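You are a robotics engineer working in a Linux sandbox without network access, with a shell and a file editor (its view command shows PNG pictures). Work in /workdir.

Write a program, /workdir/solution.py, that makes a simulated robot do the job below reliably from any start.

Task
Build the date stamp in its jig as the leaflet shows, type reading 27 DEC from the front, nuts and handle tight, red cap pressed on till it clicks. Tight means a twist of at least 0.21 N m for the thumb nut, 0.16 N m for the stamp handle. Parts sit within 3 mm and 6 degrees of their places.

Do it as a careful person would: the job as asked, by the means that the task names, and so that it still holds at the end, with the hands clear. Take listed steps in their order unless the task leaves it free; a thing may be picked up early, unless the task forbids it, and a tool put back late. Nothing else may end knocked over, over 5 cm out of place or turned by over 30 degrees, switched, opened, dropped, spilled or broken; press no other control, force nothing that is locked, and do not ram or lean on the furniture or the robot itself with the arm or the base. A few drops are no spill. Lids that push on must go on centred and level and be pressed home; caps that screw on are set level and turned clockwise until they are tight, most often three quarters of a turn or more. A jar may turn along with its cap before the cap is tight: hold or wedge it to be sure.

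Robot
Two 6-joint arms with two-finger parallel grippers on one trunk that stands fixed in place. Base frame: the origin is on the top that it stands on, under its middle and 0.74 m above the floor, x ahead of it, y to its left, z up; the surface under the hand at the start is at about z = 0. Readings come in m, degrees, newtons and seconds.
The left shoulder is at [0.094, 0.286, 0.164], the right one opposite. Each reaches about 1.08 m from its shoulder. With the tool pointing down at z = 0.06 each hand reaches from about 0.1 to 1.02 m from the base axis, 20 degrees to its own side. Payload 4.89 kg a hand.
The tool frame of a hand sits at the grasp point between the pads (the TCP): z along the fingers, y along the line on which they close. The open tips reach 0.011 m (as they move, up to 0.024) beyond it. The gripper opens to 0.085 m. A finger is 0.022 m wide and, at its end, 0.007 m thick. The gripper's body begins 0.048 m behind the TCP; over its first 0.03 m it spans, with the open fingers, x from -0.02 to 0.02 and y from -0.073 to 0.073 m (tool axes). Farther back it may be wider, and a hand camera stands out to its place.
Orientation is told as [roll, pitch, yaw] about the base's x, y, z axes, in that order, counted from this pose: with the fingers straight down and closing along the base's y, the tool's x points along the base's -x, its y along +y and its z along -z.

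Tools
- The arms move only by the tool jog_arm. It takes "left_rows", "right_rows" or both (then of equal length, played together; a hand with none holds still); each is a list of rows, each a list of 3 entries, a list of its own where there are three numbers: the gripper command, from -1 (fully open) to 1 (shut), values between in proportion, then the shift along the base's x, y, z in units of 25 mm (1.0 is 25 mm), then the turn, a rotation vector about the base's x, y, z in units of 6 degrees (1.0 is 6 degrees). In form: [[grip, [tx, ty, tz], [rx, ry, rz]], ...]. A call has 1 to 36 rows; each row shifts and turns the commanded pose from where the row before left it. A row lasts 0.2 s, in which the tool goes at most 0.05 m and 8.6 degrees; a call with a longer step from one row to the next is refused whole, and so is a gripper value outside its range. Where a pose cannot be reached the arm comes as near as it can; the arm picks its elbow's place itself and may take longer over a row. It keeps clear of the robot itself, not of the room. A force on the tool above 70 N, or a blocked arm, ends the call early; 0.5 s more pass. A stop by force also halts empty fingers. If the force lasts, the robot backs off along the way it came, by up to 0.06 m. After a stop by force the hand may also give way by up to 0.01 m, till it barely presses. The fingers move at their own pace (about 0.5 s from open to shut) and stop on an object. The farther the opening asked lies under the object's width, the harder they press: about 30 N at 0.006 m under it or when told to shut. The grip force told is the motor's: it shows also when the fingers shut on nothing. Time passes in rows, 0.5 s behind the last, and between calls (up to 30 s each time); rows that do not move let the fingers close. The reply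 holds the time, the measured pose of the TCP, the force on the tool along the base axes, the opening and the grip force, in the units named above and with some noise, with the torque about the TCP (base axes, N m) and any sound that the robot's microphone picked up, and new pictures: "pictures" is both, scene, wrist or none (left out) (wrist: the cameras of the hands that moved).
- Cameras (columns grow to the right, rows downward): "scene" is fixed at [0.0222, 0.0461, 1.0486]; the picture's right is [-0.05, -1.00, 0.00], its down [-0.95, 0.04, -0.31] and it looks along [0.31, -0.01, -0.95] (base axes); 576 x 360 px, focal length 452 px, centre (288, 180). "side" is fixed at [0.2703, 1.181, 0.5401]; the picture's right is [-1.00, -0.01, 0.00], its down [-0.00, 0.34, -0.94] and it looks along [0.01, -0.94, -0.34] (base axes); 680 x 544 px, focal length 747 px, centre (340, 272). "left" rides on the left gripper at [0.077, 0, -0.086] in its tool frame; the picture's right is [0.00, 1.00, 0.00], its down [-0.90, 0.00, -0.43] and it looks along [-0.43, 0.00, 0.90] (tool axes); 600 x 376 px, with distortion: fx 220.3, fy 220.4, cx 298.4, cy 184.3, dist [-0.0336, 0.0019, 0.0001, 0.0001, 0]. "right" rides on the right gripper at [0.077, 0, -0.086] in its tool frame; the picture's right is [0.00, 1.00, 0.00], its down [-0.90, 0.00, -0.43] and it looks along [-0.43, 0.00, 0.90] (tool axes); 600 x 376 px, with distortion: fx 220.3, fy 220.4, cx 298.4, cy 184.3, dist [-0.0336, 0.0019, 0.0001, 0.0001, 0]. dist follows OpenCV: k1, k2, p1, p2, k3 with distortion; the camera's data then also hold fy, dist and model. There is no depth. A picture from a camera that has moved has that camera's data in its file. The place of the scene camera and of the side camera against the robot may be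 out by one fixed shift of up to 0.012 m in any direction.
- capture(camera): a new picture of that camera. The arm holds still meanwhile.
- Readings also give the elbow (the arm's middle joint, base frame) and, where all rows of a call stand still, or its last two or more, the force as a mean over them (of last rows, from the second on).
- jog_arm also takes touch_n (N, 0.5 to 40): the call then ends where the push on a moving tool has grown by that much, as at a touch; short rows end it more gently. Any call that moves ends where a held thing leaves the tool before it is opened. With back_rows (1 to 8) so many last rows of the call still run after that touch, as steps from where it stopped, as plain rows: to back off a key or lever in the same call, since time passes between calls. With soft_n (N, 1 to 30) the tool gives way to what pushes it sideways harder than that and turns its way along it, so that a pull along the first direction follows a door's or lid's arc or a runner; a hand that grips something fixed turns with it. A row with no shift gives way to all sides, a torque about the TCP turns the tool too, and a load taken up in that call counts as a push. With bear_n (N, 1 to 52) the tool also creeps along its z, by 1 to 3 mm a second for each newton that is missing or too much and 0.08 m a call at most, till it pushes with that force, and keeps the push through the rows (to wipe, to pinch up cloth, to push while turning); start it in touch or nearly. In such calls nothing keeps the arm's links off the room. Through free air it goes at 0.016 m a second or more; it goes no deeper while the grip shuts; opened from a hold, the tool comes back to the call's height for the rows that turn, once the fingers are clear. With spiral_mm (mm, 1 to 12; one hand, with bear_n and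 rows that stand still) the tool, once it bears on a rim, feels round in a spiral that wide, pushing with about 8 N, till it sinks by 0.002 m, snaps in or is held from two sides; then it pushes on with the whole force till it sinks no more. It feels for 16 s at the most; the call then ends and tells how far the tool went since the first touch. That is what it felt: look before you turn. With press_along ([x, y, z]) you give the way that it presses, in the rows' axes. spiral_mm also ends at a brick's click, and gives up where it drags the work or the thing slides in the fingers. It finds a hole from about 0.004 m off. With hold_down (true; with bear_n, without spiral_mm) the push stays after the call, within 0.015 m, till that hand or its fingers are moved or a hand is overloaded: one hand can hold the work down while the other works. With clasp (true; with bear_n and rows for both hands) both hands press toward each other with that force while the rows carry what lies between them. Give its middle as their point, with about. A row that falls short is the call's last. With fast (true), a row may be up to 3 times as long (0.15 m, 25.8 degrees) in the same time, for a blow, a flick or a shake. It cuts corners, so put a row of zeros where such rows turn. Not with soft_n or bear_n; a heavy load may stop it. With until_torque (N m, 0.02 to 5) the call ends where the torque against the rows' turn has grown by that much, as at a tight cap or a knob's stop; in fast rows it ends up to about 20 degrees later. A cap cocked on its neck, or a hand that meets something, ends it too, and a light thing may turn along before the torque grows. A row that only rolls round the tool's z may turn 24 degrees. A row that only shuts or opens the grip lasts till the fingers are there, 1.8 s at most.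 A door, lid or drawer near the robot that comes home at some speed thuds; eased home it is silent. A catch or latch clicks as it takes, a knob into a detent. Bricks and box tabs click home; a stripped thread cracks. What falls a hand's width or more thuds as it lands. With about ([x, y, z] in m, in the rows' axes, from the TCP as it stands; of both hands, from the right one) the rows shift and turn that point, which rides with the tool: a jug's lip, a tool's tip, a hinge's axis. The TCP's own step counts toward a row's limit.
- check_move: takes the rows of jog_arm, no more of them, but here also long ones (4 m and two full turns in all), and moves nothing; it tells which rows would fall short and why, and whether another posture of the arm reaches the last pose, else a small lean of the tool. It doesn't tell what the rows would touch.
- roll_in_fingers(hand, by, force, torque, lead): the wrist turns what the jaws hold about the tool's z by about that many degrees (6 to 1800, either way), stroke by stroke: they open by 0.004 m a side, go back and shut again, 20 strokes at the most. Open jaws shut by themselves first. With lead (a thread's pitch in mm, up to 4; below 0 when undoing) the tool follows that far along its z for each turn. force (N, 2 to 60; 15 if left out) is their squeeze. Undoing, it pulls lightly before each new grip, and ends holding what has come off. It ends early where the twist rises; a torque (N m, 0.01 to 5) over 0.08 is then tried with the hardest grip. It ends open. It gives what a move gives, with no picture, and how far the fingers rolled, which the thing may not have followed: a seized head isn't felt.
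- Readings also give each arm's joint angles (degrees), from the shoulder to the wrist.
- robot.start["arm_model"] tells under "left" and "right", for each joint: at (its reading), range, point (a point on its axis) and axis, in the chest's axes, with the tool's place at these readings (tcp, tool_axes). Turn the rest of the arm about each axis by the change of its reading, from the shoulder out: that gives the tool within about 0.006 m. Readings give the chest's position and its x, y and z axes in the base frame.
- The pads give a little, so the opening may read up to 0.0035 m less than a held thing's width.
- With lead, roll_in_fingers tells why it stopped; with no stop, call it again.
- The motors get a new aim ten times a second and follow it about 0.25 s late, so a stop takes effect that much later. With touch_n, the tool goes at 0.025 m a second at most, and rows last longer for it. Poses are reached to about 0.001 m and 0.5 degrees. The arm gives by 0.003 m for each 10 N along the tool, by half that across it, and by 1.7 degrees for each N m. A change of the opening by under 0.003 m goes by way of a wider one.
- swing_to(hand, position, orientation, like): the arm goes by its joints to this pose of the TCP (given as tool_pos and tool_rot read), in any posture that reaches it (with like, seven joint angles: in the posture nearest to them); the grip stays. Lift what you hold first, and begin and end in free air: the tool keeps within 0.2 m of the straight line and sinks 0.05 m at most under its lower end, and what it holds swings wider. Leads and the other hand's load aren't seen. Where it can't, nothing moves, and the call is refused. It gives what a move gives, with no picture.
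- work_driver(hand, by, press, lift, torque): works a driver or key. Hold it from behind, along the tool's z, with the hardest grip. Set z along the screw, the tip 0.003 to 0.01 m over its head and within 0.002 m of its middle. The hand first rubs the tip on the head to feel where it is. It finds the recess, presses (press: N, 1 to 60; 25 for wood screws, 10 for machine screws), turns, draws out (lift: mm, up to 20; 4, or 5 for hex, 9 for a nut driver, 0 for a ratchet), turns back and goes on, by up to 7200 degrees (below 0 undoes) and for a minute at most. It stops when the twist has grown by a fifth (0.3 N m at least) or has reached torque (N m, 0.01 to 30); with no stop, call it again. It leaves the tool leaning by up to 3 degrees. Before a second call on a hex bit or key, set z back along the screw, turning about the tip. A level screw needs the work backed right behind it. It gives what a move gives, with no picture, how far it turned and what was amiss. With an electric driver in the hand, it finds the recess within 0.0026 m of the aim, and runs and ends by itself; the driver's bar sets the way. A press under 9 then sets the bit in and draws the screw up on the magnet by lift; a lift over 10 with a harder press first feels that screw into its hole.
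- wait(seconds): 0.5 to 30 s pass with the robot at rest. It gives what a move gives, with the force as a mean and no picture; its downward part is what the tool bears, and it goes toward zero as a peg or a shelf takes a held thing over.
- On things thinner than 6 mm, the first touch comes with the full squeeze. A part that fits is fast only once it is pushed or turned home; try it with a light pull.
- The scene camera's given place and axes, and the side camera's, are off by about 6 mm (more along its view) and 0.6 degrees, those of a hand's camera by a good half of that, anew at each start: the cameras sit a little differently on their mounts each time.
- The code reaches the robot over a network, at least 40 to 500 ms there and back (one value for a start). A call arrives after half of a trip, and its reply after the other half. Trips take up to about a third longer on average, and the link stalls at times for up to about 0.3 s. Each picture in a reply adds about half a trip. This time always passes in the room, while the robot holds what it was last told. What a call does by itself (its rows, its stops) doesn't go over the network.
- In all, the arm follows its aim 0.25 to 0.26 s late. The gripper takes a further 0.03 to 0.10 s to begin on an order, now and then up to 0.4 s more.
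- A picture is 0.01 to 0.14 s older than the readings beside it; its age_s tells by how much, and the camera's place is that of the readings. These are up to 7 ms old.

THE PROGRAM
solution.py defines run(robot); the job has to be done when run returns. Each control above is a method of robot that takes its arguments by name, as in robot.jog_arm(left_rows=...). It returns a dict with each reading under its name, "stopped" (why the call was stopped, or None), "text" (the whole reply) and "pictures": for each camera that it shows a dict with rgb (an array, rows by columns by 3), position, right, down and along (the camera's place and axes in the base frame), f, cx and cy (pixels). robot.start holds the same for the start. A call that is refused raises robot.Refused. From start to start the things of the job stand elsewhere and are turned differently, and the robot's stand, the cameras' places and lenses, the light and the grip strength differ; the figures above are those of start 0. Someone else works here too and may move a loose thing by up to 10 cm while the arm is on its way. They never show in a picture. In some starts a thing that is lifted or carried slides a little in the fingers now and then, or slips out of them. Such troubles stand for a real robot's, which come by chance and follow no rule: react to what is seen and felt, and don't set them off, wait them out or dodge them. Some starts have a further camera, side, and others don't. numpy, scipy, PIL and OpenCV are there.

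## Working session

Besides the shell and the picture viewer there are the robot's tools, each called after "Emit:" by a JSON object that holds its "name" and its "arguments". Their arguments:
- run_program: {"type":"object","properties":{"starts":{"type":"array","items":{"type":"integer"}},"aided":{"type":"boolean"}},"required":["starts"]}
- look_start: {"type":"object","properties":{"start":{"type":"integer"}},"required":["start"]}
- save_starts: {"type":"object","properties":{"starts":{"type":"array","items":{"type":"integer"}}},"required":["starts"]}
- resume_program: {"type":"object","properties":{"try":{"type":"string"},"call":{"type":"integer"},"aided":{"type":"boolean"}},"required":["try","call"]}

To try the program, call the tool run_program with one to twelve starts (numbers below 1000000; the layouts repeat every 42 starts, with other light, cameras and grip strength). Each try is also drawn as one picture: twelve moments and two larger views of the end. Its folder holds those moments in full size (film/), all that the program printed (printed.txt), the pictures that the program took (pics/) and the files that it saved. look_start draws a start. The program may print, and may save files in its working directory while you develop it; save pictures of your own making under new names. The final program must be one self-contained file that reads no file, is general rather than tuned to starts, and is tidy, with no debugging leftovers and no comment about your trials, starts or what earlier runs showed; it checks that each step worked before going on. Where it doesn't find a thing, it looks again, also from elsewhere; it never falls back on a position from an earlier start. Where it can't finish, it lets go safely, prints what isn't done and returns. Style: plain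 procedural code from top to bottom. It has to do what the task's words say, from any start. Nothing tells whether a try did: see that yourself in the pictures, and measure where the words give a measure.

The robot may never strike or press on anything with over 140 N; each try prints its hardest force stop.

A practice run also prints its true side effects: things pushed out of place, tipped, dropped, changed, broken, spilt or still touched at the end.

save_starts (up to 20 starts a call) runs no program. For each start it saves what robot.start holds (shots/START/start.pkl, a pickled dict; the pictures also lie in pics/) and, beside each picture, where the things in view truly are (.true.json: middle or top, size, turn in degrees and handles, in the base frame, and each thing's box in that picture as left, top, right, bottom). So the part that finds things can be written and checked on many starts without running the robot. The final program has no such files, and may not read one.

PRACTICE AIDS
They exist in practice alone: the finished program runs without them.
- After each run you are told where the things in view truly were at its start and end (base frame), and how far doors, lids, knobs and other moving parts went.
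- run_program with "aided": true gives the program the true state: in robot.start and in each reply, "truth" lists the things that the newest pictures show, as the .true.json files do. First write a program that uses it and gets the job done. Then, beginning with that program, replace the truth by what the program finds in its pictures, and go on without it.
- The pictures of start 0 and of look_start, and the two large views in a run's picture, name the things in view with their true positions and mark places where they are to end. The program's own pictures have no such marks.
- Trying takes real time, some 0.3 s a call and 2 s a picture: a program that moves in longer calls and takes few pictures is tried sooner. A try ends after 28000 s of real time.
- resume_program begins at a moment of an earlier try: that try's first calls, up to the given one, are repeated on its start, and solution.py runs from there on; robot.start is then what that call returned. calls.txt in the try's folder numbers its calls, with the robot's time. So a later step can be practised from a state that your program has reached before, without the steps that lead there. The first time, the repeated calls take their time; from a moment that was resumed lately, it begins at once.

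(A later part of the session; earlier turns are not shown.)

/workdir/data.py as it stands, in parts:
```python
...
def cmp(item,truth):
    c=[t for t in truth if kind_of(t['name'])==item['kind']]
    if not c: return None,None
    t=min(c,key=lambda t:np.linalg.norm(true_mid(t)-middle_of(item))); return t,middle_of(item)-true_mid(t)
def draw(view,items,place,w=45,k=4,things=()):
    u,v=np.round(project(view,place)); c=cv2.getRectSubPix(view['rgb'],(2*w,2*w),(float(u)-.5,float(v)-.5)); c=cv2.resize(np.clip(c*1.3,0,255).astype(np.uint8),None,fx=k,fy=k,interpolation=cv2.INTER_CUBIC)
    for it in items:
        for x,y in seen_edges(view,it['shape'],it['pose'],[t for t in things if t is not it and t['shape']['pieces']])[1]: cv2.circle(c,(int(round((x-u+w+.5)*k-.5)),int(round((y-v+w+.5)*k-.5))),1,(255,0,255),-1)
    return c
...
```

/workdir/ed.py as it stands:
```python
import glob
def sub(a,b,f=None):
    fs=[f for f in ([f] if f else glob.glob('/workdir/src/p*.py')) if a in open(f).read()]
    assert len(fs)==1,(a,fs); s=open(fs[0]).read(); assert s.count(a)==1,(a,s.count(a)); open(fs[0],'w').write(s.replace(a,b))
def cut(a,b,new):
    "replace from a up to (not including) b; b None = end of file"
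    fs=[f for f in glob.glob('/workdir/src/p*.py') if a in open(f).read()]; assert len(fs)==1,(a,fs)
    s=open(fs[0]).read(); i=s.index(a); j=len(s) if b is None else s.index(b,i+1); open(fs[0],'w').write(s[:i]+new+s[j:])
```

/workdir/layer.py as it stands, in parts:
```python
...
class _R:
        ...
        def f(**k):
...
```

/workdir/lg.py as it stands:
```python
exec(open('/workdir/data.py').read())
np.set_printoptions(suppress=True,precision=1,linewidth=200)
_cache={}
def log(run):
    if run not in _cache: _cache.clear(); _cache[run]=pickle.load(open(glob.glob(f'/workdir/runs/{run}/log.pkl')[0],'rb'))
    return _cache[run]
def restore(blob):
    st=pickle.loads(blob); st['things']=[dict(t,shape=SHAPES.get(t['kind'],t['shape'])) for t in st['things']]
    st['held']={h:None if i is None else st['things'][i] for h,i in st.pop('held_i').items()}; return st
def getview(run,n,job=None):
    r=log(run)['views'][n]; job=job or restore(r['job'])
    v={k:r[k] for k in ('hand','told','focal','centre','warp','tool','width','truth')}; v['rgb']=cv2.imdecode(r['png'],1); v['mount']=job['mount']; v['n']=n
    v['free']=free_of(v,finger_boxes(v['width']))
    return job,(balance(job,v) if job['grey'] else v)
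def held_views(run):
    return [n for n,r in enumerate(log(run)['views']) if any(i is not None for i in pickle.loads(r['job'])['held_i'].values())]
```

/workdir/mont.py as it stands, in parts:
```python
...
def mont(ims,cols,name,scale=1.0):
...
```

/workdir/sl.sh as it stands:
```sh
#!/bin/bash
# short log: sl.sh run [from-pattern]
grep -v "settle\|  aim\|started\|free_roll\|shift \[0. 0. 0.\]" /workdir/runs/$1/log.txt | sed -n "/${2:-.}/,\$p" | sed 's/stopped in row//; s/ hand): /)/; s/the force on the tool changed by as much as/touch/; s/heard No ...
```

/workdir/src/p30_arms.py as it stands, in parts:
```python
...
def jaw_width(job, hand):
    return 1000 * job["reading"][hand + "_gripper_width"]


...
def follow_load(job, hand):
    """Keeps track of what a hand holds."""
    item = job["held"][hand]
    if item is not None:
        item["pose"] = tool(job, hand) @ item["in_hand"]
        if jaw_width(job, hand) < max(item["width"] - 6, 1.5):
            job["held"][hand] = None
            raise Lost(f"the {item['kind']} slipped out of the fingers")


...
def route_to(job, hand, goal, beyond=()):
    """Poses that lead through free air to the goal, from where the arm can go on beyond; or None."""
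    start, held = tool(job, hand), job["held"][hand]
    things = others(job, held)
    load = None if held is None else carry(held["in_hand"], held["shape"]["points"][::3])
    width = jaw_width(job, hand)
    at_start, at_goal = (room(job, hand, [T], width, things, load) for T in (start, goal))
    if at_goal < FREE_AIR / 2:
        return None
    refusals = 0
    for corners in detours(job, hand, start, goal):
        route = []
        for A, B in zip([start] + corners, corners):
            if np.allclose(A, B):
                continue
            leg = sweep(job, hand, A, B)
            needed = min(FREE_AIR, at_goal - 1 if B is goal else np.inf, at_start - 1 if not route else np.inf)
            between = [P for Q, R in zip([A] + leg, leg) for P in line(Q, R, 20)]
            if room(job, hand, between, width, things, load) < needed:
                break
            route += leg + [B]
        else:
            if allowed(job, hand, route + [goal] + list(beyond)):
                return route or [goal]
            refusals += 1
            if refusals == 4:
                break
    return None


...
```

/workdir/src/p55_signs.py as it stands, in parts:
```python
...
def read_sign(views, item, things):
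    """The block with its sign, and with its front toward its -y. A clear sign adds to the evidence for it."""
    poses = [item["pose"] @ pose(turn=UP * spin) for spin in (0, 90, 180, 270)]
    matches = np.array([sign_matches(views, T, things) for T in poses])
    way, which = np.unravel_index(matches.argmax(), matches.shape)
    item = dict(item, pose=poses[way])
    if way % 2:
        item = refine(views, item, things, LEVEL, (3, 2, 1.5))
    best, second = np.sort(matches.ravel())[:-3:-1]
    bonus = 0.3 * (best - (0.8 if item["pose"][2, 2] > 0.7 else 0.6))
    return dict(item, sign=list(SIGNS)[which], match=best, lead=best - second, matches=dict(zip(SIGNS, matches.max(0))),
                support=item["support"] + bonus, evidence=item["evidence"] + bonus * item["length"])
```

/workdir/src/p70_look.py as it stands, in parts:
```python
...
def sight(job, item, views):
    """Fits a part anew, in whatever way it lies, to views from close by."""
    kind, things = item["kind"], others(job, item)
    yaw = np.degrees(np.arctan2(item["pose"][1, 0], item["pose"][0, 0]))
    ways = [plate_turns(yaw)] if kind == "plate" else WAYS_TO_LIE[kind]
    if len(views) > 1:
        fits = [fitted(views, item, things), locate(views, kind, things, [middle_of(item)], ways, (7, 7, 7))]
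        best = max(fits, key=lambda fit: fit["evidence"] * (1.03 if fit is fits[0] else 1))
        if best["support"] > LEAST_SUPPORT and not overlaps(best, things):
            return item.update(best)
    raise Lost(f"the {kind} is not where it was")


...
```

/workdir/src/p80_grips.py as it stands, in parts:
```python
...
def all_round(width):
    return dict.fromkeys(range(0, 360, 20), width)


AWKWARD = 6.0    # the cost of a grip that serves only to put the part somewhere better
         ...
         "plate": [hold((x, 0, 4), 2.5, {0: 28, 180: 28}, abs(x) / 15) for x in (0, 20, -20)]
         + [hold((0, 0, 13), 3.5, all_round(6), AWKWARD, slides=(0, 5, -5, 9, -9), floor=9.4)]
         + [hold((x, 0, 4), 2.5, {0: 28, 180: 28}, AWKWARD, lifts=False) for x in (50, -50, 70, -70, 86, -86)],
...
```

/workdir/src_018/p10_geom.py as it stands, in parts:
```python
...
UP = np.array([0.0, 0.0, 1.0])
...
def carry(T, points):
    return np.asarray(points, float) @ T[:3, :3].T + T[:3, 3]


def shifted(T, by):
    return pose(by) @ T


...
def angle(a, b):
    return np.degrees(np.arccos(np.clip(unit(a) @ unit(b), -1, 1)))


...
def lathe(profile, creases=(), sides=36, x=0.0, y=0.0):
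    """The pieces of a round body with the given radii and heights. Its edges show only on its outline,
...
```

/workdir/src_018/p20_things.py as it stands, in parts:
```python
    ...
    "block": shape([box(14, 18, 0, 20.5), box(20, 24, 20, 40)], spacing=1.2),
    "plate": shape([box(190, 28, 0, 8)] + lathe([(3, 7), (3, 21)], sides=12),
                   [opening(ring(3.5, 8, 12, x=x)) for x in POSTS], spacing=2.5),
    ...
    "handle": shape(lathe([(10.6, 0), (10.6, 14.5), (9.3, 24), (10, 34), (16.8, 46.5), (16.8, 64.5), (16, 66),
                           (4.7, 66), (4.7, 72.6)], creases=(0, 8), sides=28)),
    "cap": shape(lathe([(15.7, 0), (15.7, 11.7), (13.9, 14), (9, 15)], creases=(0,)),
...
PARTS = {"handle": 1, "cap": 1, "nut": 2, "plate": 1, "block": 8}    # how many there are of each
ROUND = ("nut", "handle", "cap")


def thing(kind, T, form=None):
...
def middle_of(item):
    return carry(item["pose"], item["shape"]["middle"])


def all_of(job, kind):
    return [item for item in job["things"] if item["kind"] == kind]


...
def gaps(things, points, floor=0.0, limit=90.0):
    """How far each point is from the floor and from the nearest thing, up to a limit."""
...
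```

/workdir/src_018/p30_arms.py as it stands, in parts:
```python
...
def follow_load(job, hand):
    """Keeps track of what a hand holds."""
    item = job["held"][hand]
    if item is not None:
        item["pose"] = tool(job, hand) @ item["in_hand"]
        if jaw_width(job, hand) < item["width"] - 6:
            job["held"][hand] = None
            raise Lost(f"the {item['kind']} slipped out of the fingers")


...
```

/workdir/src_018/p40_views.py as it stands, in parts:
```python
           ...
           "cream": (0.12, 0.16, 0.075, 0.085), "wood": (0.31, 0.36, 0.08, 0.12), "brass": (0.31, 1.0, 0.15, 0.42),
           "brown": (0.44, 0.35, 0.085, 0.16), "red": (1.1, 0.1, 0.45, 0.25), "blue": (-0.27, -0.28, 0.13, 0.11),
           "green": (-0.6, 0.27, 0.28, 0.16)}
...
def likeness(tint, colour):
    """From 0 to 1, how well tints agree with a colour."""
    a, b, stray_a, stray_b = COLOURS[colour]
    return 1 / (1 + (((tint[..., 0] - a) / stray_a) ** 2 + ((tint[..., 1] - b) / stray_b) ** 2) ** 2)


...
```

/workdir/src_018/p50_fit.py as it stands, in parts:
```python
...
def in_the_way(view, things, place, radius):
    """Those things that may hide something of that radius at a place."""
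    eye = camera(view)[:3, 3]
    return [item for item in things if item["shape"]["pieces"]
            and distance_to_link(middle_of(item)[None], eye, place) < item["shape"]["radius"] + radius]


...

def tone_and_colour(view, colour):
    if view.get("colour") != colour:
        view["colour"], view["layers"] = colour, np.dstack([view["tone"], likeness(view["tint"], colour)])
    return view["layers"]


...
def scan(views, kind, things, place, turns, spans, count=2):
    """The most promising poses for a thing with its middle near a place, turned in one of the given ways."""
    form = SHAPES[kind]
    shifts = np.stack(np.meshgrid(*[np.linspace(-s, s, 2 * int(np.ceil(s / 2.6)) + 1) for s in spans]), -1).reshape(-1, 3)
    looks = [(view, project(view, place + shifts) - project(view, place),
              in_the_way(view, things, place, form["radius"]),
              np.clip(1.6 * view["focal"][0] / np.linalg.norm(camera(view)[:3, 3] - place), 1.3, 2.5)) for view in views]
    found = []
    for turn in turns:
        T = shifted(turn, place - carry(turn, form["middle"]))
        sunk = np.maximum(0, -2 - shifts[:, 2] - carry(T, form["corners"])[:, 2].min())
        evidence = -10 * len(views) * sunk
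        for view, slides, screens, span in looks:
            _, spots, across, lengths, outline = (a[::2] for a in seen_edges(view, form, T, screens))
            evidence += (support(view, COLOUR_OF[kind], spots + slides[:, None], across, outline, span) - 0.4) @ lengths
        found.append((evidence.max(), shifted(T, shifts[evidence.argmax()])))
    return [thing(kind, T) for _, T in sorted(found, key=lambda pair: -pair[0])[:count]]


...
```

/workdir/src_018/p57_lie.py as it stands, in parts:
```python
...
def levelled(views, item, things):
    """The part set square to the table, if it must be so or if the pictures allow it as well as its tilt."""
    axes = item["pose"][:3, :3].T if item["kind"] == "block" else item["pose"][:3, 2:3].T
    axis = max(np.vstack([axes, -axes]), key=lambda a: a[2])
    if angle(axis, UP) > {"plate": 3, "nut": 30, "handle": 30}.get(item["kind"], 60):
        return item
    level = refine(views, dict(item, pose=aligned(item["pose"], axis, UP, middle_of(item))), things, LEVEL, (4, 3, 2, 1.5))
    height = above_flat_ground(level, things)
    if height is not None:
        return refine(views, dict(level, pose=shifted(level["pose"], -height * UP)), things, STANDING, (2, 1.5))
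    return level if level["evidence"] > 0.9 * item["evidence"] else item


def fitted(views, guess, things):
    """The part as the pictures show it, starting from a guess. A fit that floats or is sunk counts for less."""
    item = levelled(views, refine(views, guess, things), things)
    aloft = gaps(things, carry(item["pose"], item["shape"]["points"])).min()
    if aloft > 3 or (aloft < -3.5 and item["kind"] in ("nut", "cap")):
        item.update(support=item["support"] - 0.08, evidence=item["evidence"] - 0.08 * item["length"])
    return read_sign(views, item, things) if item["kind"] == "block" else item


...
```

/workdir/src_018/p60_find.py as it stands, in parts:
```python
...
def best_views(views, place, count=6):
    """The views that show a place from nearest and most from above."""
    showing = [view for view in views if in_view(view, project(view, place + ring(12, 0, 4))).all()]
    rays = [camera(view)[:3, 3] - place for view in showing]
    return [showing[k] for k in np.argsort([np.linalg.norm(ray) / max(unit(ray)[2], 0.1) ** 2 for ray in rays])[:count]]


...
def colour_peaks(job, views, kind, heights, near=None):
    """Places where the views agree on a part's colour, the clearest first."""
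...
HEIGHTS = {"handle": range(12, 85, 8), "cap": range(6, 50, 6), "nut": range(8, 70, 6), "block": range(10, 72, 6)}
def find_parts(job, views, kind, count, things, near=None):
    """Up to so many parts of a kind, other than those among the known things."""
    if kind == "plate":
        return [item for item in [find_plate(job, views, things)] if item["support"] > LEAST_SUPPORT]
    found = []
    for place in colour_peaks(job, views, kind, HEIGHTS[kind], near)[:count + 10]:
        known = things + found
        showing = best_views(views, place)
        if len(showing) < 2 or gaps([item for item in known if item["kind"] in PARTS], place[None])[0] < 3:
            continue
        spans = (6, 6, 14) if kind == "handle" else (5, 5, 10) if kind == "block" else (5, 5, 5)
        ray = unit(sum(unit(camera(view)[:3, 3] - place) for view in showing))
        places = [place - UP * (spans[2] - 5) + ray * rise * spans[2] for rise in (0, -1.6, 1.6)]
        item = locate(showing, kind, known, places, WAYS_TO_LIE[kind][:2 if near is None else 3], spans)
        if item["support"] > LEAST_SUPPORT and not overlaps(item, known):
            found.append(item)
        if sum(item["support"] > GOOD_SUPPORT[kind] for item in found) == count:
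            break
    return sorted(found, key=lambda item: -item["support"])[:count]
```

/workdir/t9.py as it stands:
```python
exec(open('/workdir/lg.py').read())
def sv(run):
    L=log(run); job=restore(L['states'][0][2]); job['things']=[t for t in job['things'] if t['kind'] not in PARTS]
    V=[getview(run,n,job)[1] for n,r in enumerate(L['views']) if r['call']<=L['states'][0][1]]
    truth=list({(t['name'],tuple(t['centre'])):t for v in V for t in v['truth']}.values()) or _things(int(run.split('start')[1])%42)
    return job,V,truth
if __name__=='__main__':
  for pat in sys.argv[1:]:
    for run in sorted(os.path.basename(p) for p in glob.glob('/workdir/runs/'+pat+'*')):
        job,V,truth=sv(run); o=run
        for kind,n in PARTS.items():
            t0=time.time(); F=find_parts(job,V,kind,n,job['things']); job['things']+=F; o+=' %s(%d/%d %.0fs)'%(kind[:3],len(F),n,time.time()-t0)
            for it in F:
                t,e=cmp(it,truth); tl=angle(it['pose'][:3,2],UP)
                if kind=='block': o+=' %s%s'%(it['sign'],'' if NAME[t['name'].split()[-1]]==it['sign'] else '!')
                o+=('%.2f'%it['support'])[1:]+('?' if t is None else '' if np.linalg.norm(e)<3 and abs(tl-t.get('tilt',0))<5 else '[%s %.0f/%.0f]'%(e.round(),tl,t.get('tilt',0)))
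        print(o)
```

```bash
cd /workdir; grep -h "sight v.*nut.*ERR" runs/01[789]_*/log.txt | awk '{for(i=1;i<=NF;i++) if($i ~ /^s0\.5/) print}' | cut -c1-160; cat > e1.py <<'E'
from ed import *
sub('''lathe([(3, 7), (3, 21)], sides=12),''','''lathe([(4, 7), (4, 21)], sides=12),''')
sub('''all_round(6), AWKWARD''','''all_round(8), AWKWARD''')
sub('''if jaw_width(job, hand) < max(item["width"] - 6, 1.5):''','''if jaw_width(job, hand) < item["width"] - 6:''')
sub('''creases=(0, 8), sides=28''','''creases=(0, 1, 8), sides=28''')
sub('''"brown": (0.44, 0.35, 0.085, 0.16)''','''"brown": (0.425, 0.34, 0.085, 0.16)''')
sub('''        view["colour"], view["layers"] = colour, np.dstack([view["tone"], likeness(view["tint"], colour)])
''','''        alike = [likeness(view["tint"], one) for one in ((colour, "brass") if colour == "brown" else (colour,))]
        view["colour"], view["layers"] = colour, np.dstack([view["tone"], np.max(alike, 0)])
''')
sub('''def tone_and_colour(view, colour):
''','''def tone_and_colour(view, colour):
    """The picture's tones, and its likeness to a colour. The brown handle has a brass foot."""
''')
cut('''    way, which = np.unravel_index(matches.argmax(), matches.shape)''','''    item = dict(item, pose=poses[way])''','''    way, which = np.unravel_index(matches.argmax(), matches.shape)
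    if matches.max() < 0.7:
        way = 0
''')
cut('''    best, second = np.sort(matches.ravel())[:-3:-1]''','''    return dict(item, sign''','''    bonus = 0.3 * (matches.max() - 0.8) if item["pose"][2, 2] > 0.7 else 0.0
''')
sub('''match=best, lead=best - second, matches''','''match=matches.max(), matches''')
sub('''with its front toward its -y. A clear sign adds to the evidence for it."""''','''with its front toward its -y if the sign is clear.
    For a block that stands, the clearness of the sign counts as evidence."""''')
sub('''    if angle(axis, UP) > {"plate": 3, "nut": 30, "handle": 30}.get(item["kind"], 60):
        return item
''','''    if angle(axis, UP) > (60 if item["kind"] in ("block", "cap") else 30):
        return item
    if item["kind"] == "plate" and abs(item["pose"][2, 0]) > np.sin(np.radians(3)):
        return item
''')
cut('''    aloft = gaps(things, carry(item["pose"], item["shape"]["points"])).min()''','''    return read_sign(views, item, things) if''','''    points = carry(item["pose"], item["shape"]["points"])
    in_pocket = item["kind"] == "block" and item["pose"][2, 2] > 0.7
    sunk = -gaps([other for other in things if other["shape"]["pieces"] and not in_pocket], points).min()
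    doubt = 0.08 * ((gaps(things, points).min() > 3) + (sunk > 3.5) + (sunk > 7))
    item.update(support=item["support"] - doubt, evidence=item["evidence"] - doubt * item["length"])
''') 
sub('''doubt = 0.08 * ((gaps(things, points).min() > 3) + (sunk > 3.5) + (sunk > 7))''','''doubt = 0.08 * sum([gaps(things, points).min() > 3, sunk > 3.5, sunk > 7])''')
sub('''    if kind == "plate":
        return [item for item in [find_plate''','''    if count == 0:
        return []
    if kind == "plate":
        return [item for item in [find_plate''')
sub('''at_start - 1 if not route else np.inf)''','''leaving if not route else np.inf)''')
sub('''    refusals = 0
''','''    leaving, refusals = np.clip(2, at_start - 5, at_start - 1), 0
''')
E
python3 e1.py; cat > t19.py <<'E'
exec(open('/workdir/lg.py').read())
# re-run the searches of a run for one kind: groups of views given as a-b
run,kind=sys.argv[1:3]
for g in sys.argv[3:]:
    a,b=map(int,g.split('-')); L=log(run); job=restore(L['views'][min(b+1,len(L['views'])-1)]['job']); job['things']=[t for t in job['things'] if t['kind']!=kind or t['fitted']]
    V=[getview(run,n,job)[1] for n in range(a,b+1)]; truth=V[-1]['truth']+V[len(V)//2]['truth']; t0=time.time()
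    fits=[]; _loc=locate
    def locate(*a): r=_loc(*a); fits.append(r); return r
    F=find_parts(job,V,kind,PARTS[kind]-len(all_of(job,kind)),job['things'],carry(V[1]['tool'],(70,0,225)) if b-a<4 else None); locate=_loc
    print(g,'%.0fs'%(time.time()-t0),[(middle_of(i).round(),round(angle(i['pose'][:3,2],UP)),round(i['support'],2),cmp(i,truth)[1]) for i in F],'all',[round(f['support'],2) for f in fits])
E
python3 t19.py 019_start71 handle 0-17 115-126 129-140 146-157 | sed 's/np.float64//g; s/array//g';  python3 t19.py 019_start70 handle 139-141 144-153 156-158 162-171 181-183| sed 's/np.float64//g; s/array//g'
```

```text
[529 677s]  sight v[104, 105] nut at [ 359.7 -396.4    6.2] tilt 43 s0.52  ERR [ 3.7  0.6 -6.8] tilt 90 cpu 0.3
0-17 2s [(([ 280., -365.,   44.]), 0, (0.6), ([-0.3, -0.3, -0.6]))] all [(0.6)]
115-126 32s [] all [(0.31), (0.12), (0.24), (0.25), (0.21), (0.25), (0.22), (0.2), (0.22), (0.17)]
129-140 44s [] all [(0.3), (0.24), (0.16), (0.25), (0.25), (0.27), (0.16), (0.19), (0.21), (0.2), (0.31)]
146-157 33s [] all [(0.32), (0.11), (0.32), (0.24), (0.21), (0.23), (0.14), (0.16), (0.18), (0.17)]
139-141 13s [] all [(0.37), (0.18), (0.19), (0.09), (0.3), (0.23), (0.27), (0.25), (0.15)]
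144-153 33s [] all [(0.38), (0.22), (0.1), (0.34), (0.24), (0.27), (0.28), (0.27), (0.22), (0.3), (0.31)]
156-158 2s [(([ 299., -409.,   18.]), 91, (0.6), ([ 0.1, -0.8,  0.1]))] all [(0.6)]
162-171 4s [(([ 314., -463.,   16.]), 80, (0.64), ([-0. ,  0.2,  1. ]))] all [(0.64)]
181-183 4s [(([ 327., -306.,   15.]), 83, (0.69), ([ 0.3, -0.1, -0.5]))] all [(0.38), (0.69)]
```

```bash
cd /workdir; grep -l "tilt 43 s0.52" runs/*/log.txt; R=$(basename $(dirname $(grep -l "tilt 43 s0.52" runs/*/log.txt))); ./sl.sh $R "slipped" 170 | head -14; cat > t20.py <<'E'
exec(open('/workdir/lg.py').read())
run='019_start70'; ims=[]
for a,b in ((139,141),(144,153)):
    L=log(run); job=restore(L['views'][b+1]['job']); job['things']=[t for t in job['things'] if t['kind']!='handle']
    V=[getview(run,n,job)[1] for n in range(a,b+1)]
    print(colour_peaks(job,V,'handle',HEIGHTS['handle'],np.array([260,-329,0]) if a<140 else None)[:16].round().tolist())
    print([t['centre'] for v in V for t in v['truth'] if t['name']=='stamp handle'])
    ims+=[draw(v,[],np.array([299,-408,17.]),60,2) for v in best_views(V,np.array([299,-408,17.]))]
mont(ims,6,'a.png')
E
python3 t20.py
```

```text
runs/018_start46/log.txt
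[447 591s] set_down raised the nut slipped out of the fingers
[458 600s] search_near cpu 0 [ 340.8 -225.3   28.8] ['nut at [ 340.6 -226.4    7.5] tilt 0 s0.83']
[458 600s]  plan cpu 0.3 right direct=True plain=True w28 open46 cost-0.3 lean 0 roll -17 grip [ 0.   0.  29.1]
[464 605s]  sight v[87, 88] nut at [ 340.9 -226.1    7.5] tilt 0 s0.74  ERR [-0.1 -0.1 -0.5] tilt 0 cpu 0.2
[464 605s]  plan cpu 0.2 right direct=True plain=True w28 open46 cost-0.3 lean 0 roll -11 grip [ 0.   0.  29.1]
[468 608s]  confirm nut at [ 340.9 -226.1    7.5] tilt 0 s0.75  ERR [-0.1 -0.1 -0.5] tilt 0
[472 614s]  grasp width 27.6 in_hand [ 0.5  0.  29. ]
[475 616s]    stop jog_arm {}  8 (right)the held thing left the tool; the commanded   F [-0.5, 0.3, 0.3] Tz 0.02 z 117.3  
[475 618s] lower_onto raised the nut slipped out of the fingers
[486 625s] search_near cpu 0 [ 324.1 -202.5   95.8] []
[503 637s]    route left [435.  227.3 328.5] None cpu 0.0
[523 651s] survey cpu 16 {'left': 656, 'right': -576, 'back': 613} views 104
[523 651s]        jig at [210.   44.7  14. ] tilt 0 s0.00  ERR [ 0.  -0.3 -0. ] tilt 0
[523 651s]        frame at [210.3  44.   50.5] tilt 0 s0.00  ERR [ 0.3 -0.   2.5] tilt 0 dyaw -0.2
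[[320.0, -416.0, 12.0], [216.0, -432.0, 12.0], [220.0, -404.0, 28.0], [228.0, -348.0, 12.0], [260.0, -372.0, 12.0], [232.0, -292.0, 20.0], [256.0, -420.0, 12.0], [260.0, -316.0, 12.0], [236.0, -244.0, 12.0]]
[[0.299, -0.408, 0.018], [0.299, -0.408, 0.018], [0.299, -0.408, 0.018]]
[[320.0, -416.0, 12.0], [216.0, -428.0, 12.0], [228.0, -336.0, 12.0], [260.0, -372.0, 12.0], [236.0, -236.0, 12.0], [260.0, -352.0, 12.0], [164.0, -240.0, 12.0], [164.0, -436.0, 12.0], [160.0, -292.0, 12.0], [260.0, -312.0, 12.0], [256.0, -420.0, 12.0], [160.0, -368.0, 12.0], [200.0, 124.0, 20.0], [216.0, 152.0, 68.0]]
[[0.299, -0.408, 0.018], [0.299, -0.408, 0.018], [0.299, -0.408, 0.018], [0.299, -0.408, 0.018], [0.299, -0.408, 0.018], [0.299, -0.408, 0.018], [0.299, -0.408, 0.018], [0.299, -0.408, 0.018], [0.299, -0.408, 0.018], [0.299, -0.408, 0.018]]
```

View /workdir/v/a.png

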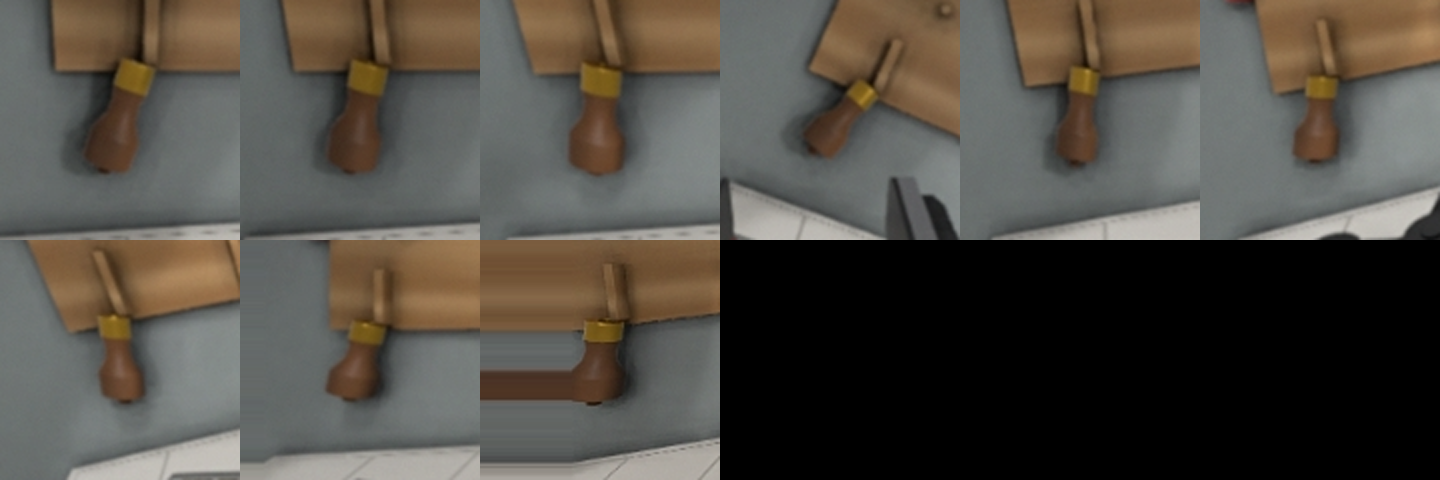

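```bash
cd /workdir; cat > e1.py <<'E'
from ed import *
sub('''ROUND = ("nut", "handle", "cap")
''','''ROUND = ("nut", "handle", "cap")
CORES = {"block": (0, 0, 28), "plate": (0, 0, 10.5), "nut": (0, 0, 9.5), "handle": (0, 0, 53), "cap": (0, 0, 7.5)}    # their bulk
''')
sub('''        T = shifted(turn, place - carry(turn, form["middle"]))''','''        T = shifted(turn, place - carry(turn, CORES[kind]))''')
sub('''for a thing with its middle near a place''','''for a part with its core near a place''')
sub('''              in_the_way(view, things, place, form["radius"]),''','''              in_the_way(view, things, place, 1.3 * form["radius"]),''')
sub('''        spans = (6, 6, 14) if kind == "handle" else (5, 5, 10) if kind == "block" else (5, 5, 5)
''','''        spans = (7, 7, 10) if kind == "handle" else (5, 5, 10) if kind == "block" else (5, 5, 5)
''')
sub('''[place - UP * (spans[2] - 5) + ray * rise * spans[2] for rise in (0, -1.6, 1.6)]''','''[place + ray * rise * spans[2] for rise in (0, -1.6, 1.6)]''')
sub('''[middle_of(item)], ways, (7, 7, 7))''','''[carry(item["pose"], CORES[kind])], ways, (7, 7, 7))''')
E
python3 e1.py; (python3 t19.py 019_start70 handle 139-141 144-153 156-158 162-171 181-183| sed 's/np.float64//g; s/array//g'; python3 t19.py 018_start46 nut 89-91 93-103 | sed 's/np.float64//g; s/array//g'; ./sl.sh 018_start46 "523 651s" 170 | grep -v "        [jfbplch]" | head -12) & python3 t9.py 019_ 018_start46 018_start62 018_start75 017_; wait
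```

```text
139-141 2s [(([ 299., -409.,   18.]), 92, (0.67), ([-0.1, -0.7, -0.2]))] all [(0.67)]
144-153 3s [(([ 299., -409.,   18.]), 91, (0.67), ([-0.1, -1.1, -0.4]))] all [(0.67)]
156-158 10s [(([ 284., -405.,   38.]), 34, (0.49), ([-14.6,   3.1,  20. ]))] all [(0.49), (0.32), (0.36), (0.16), (0.21)]
162-171 3s [(([ 314., -463.,   16.]), 80, (0.64), ([-0. ,  0.2,  0.9]))] all [(0.64)]
181-183 2s [(([ 327., -306.,   14.]), 83, (0.69), ([ 0.4, -0.1, -0.6]))] all [(0.69)]
89-91 1s [] all [(0.4), (0.38)]
93-103 2s [(([ 360., -395.,   16.]), 142, (0.62), ([4.2, 2.1, 2.9]))] all [(0.62)]
[523 651s] survey cpu 16 {'left': 656, 'right': -576, 'back': 613} views 104
[523 651s]        nut at [209.9 126.   70.5] tilt 0 s0.75  ERR [-0.1 -0.  -0.5] tilt 0
[523 651s]        nut at [ 360.2 -395.    15.6] tilt 139 s0.62  ERR [4.2 2.  2.6] tilt 90
[523 651s]  plan cpu 0.1 right direct=False plain=False w28 open46 cost12.5 lean 8 roll 0 grip [12.5  4.6 -3. ]
[529 677s]  sight v[104, 105] nut at [ 359.7 -396.4    6.2] tilt 43 s0.52  ERR [ 3.7  0.6 -6.8] tilt 90 cpu 0.3
[529 677s]  plan cpu 0.7 right direct=False plain=False w28 open46 cost8.9 lean 7 roll 23 grip [ 1.6  8.9 27.8]
[533 682s]  confirm nut at [ 359.7 -397.     7.1] tilt 43 s0.54  ERR [ 3.7  0.  -5.9] tilt 90
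[537 688s]  grasp width 26.0 in_hand [12.7 -0.  26.5]
[542 695s]    stop jog_arm {'touch_n': 4}  12 (right)touch  F [0.2, 0.5, 1.4] Tz 0.03 z 29.8  
[545 702s]  set_down [ 349.3 -343.2   80.3] cpu 0.2
[545 702s]  plan cpu 0.3 right direct=True plain=True w28 open46 cost-0.2 lean 0 roll -75 grip [ 0.   0.  29.1]
[551 708s]  sight v[107, 108] nut at [ 345.  -388.2    7.7] tilt 36 s0.78  ERR [ 3.  -3.2 -0.3] tilt 0 cpu 0.1
019_start44 han(1/1 1s).59 cap(1/1 1s).82 nut(2/2 1s).75.72 pla(1/1 2s).71 blo(8/8 5s) 5.80 D.79 N.78 1.76 E.75 2.68 C.66 7.64
019_start50 han(1/1 1s).63 cap(1/1 1s).89 nut(2/2 1s).85.80 pla(1/1 3s).81 blo(8/8 10s) E.87 1.86 5.84 D.80 N.79 C.78 2.70 7.69
019_start69 han(1/1 1s).61 cap(1/1 1s).88 nut(2/2 1s).83.76 pla(1/1 3s).64 blo(8/8 5s) 5.83 D.79 N.79 E.77 1.74 2.69 C.68 7.64
019_start70 han(1/1 1s).60 cap(1/1 1s).79 nut(2/2 1s).80.73 pla(1/1 2s).59 blo(8/8 5s) D.83 5.82 E.80 N.79 7.76 2.75 1.74 C.68
019_start71 han(1/1 1s).59 cap(1/1 1s).85 nut(2/2 1s).81.79 pla(1/1 3s).80 blo(8/8 4s) 1.84 D.83 E.83 N.82 C.80 5.79 2.68 7.63
019_start77 han(1/1 1s).66 cap(1/1 1s).85[[-0. -1. -1.] 25/19] nut(2/2 1s).78.77 pla(1/1 11s).53 blo(8/8 7s) 1.84 E.83 C.82 N.80 D.77 5.75 7.68 E!.64
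019_start79 han(1/1 1s).63 cap(1/1 1s).79 nut(2/2 1s).83.79 pla(1/1 3s).65 blo(8/8 5s) 5.84 N.81 D.81 E.78 1.77 2.76 C.72 7.63
019_start80 han(1/1 1s).64 cap(1/1 1s).76 nut(2/2 1s).76.76 pla(1/1 2s).75 blo(8/8 6s) 5.81 E.79 N.79 D.78 1.77 7.70 2.68 C.66
018_start46 han(1/1 1s).63 cap(1/1 1s).78 nut(2/2 1s).77.76 pla(1/1 2s).73 blo(8/8 4s) 5.80 N.78 D.77 E.76 1.73 7.73 2.69 C.65
018_start62 han(1/1 1s).62 cap(1/1 1s).91 nut(2/2 1s).85.73[[0. 2. 0.] 0/11] pla(1/1 2s).65 blo(8/8 4s) 5.85 E.84 D.82 N.82 1.76 C.75 2.72 7.72
018_start75 han(1/1 1s).60 cap(1/1 1s).86 nut(2/2 1s).82.82 pla(1/1 3s).70 blo(8/8 9s) 1.83 E.82 5.80 C.80 D.80 N.76 7.74 2.60
017_start0 han(1/1 1s).61 cap(1/1 1s).92 nut(2/2 1s).82.75 pla(1/1 2s).71 blo(8/8 9s) 5.84 1.81 N.79 C.79 D.79 E.79 2.75 7.69
017_start1 han(1/1 1s).65 cap(1/1 1s).94 nut(2/2 1s).81.80 pla(1/1 8s).55 blo(8/8 5s) 5.86 1.85 E.83 D.81 C.80 2.78 N.77 7.67
017_start26 han(1/1 1s).62 cap(1/1 1s).89 nut(2/2 1s).84.78 pla(1/1 3s).60 blo(8/8 5s) E.86 1.83 5.78 D.78 N.77 C.76 2.75 7.64
017_start3 han(1/1 1s).61 cap(1/1 1s).87 nut(2/2 1s).84.80 pla(1/1 3s).86 blo(8/8 4s) 5.87 E.84 1.82 C.77 N.76 7.72 D.70 2.69
```

```bash
cd /workdir && ls && wc -l src/*.py && ls runs | tail -30 && free -m
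```

```text
__pycache__
build.py
c1.py
c2.py
c3.py
cl.py
data.py
dev.py
e1.py
ed.py
exp1.py
exp2.py
exp3.py
exp4.py
exp5.py
g1.py
g2.py
gather.py
k1.py
k2.py
k3.py
layer.py
lg.py
lib.py
mont.py
off.py
pics
runs
scene.py
shots
sl.sh
solution.py
src
src_018
src_old
start0
t1.py
t10.py
t11.py
t12.py
t13.py
t14.py
t15.py
t16.py
t17.py
t18.py
t19.py
t2.py
t20.py
t3.py
t4.py
t5.py
t6.py
t7.py
t8.py
t9.py
tr.py
v
why.py
  150 src/p10_geom.py
   58 src/p20_things.py
  320 src/p30_arms.py
  130 src/p40_views.py
  170 src/p50_fit.py
   73 src/p55_signs.py
   77 src/p57_lie.py
  180 src/p60_find.py
  131 src/p70_look.py
  160 src/p80_grips.py
  383 src/p90_work.py
 1832 total
014_start32
014_start33
014_start37
014_start5
015_start0
015_start26
016_start0
016_start1
016_start26
016_start3
017_start0
017_start1
017_start26
017_start3
018_start44
018_start46
018_start62
018_start69
018_start75
018_start77
018_start79
018_start80
019_start44
019_start50
019_start69
019_start70
019_start71
019_start77
019_start79
019_start80
               total        used        free      shared  buff/cache   available
Mem:            3987         353        2736          13        1131        3633
Swap:              0           0           0
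```

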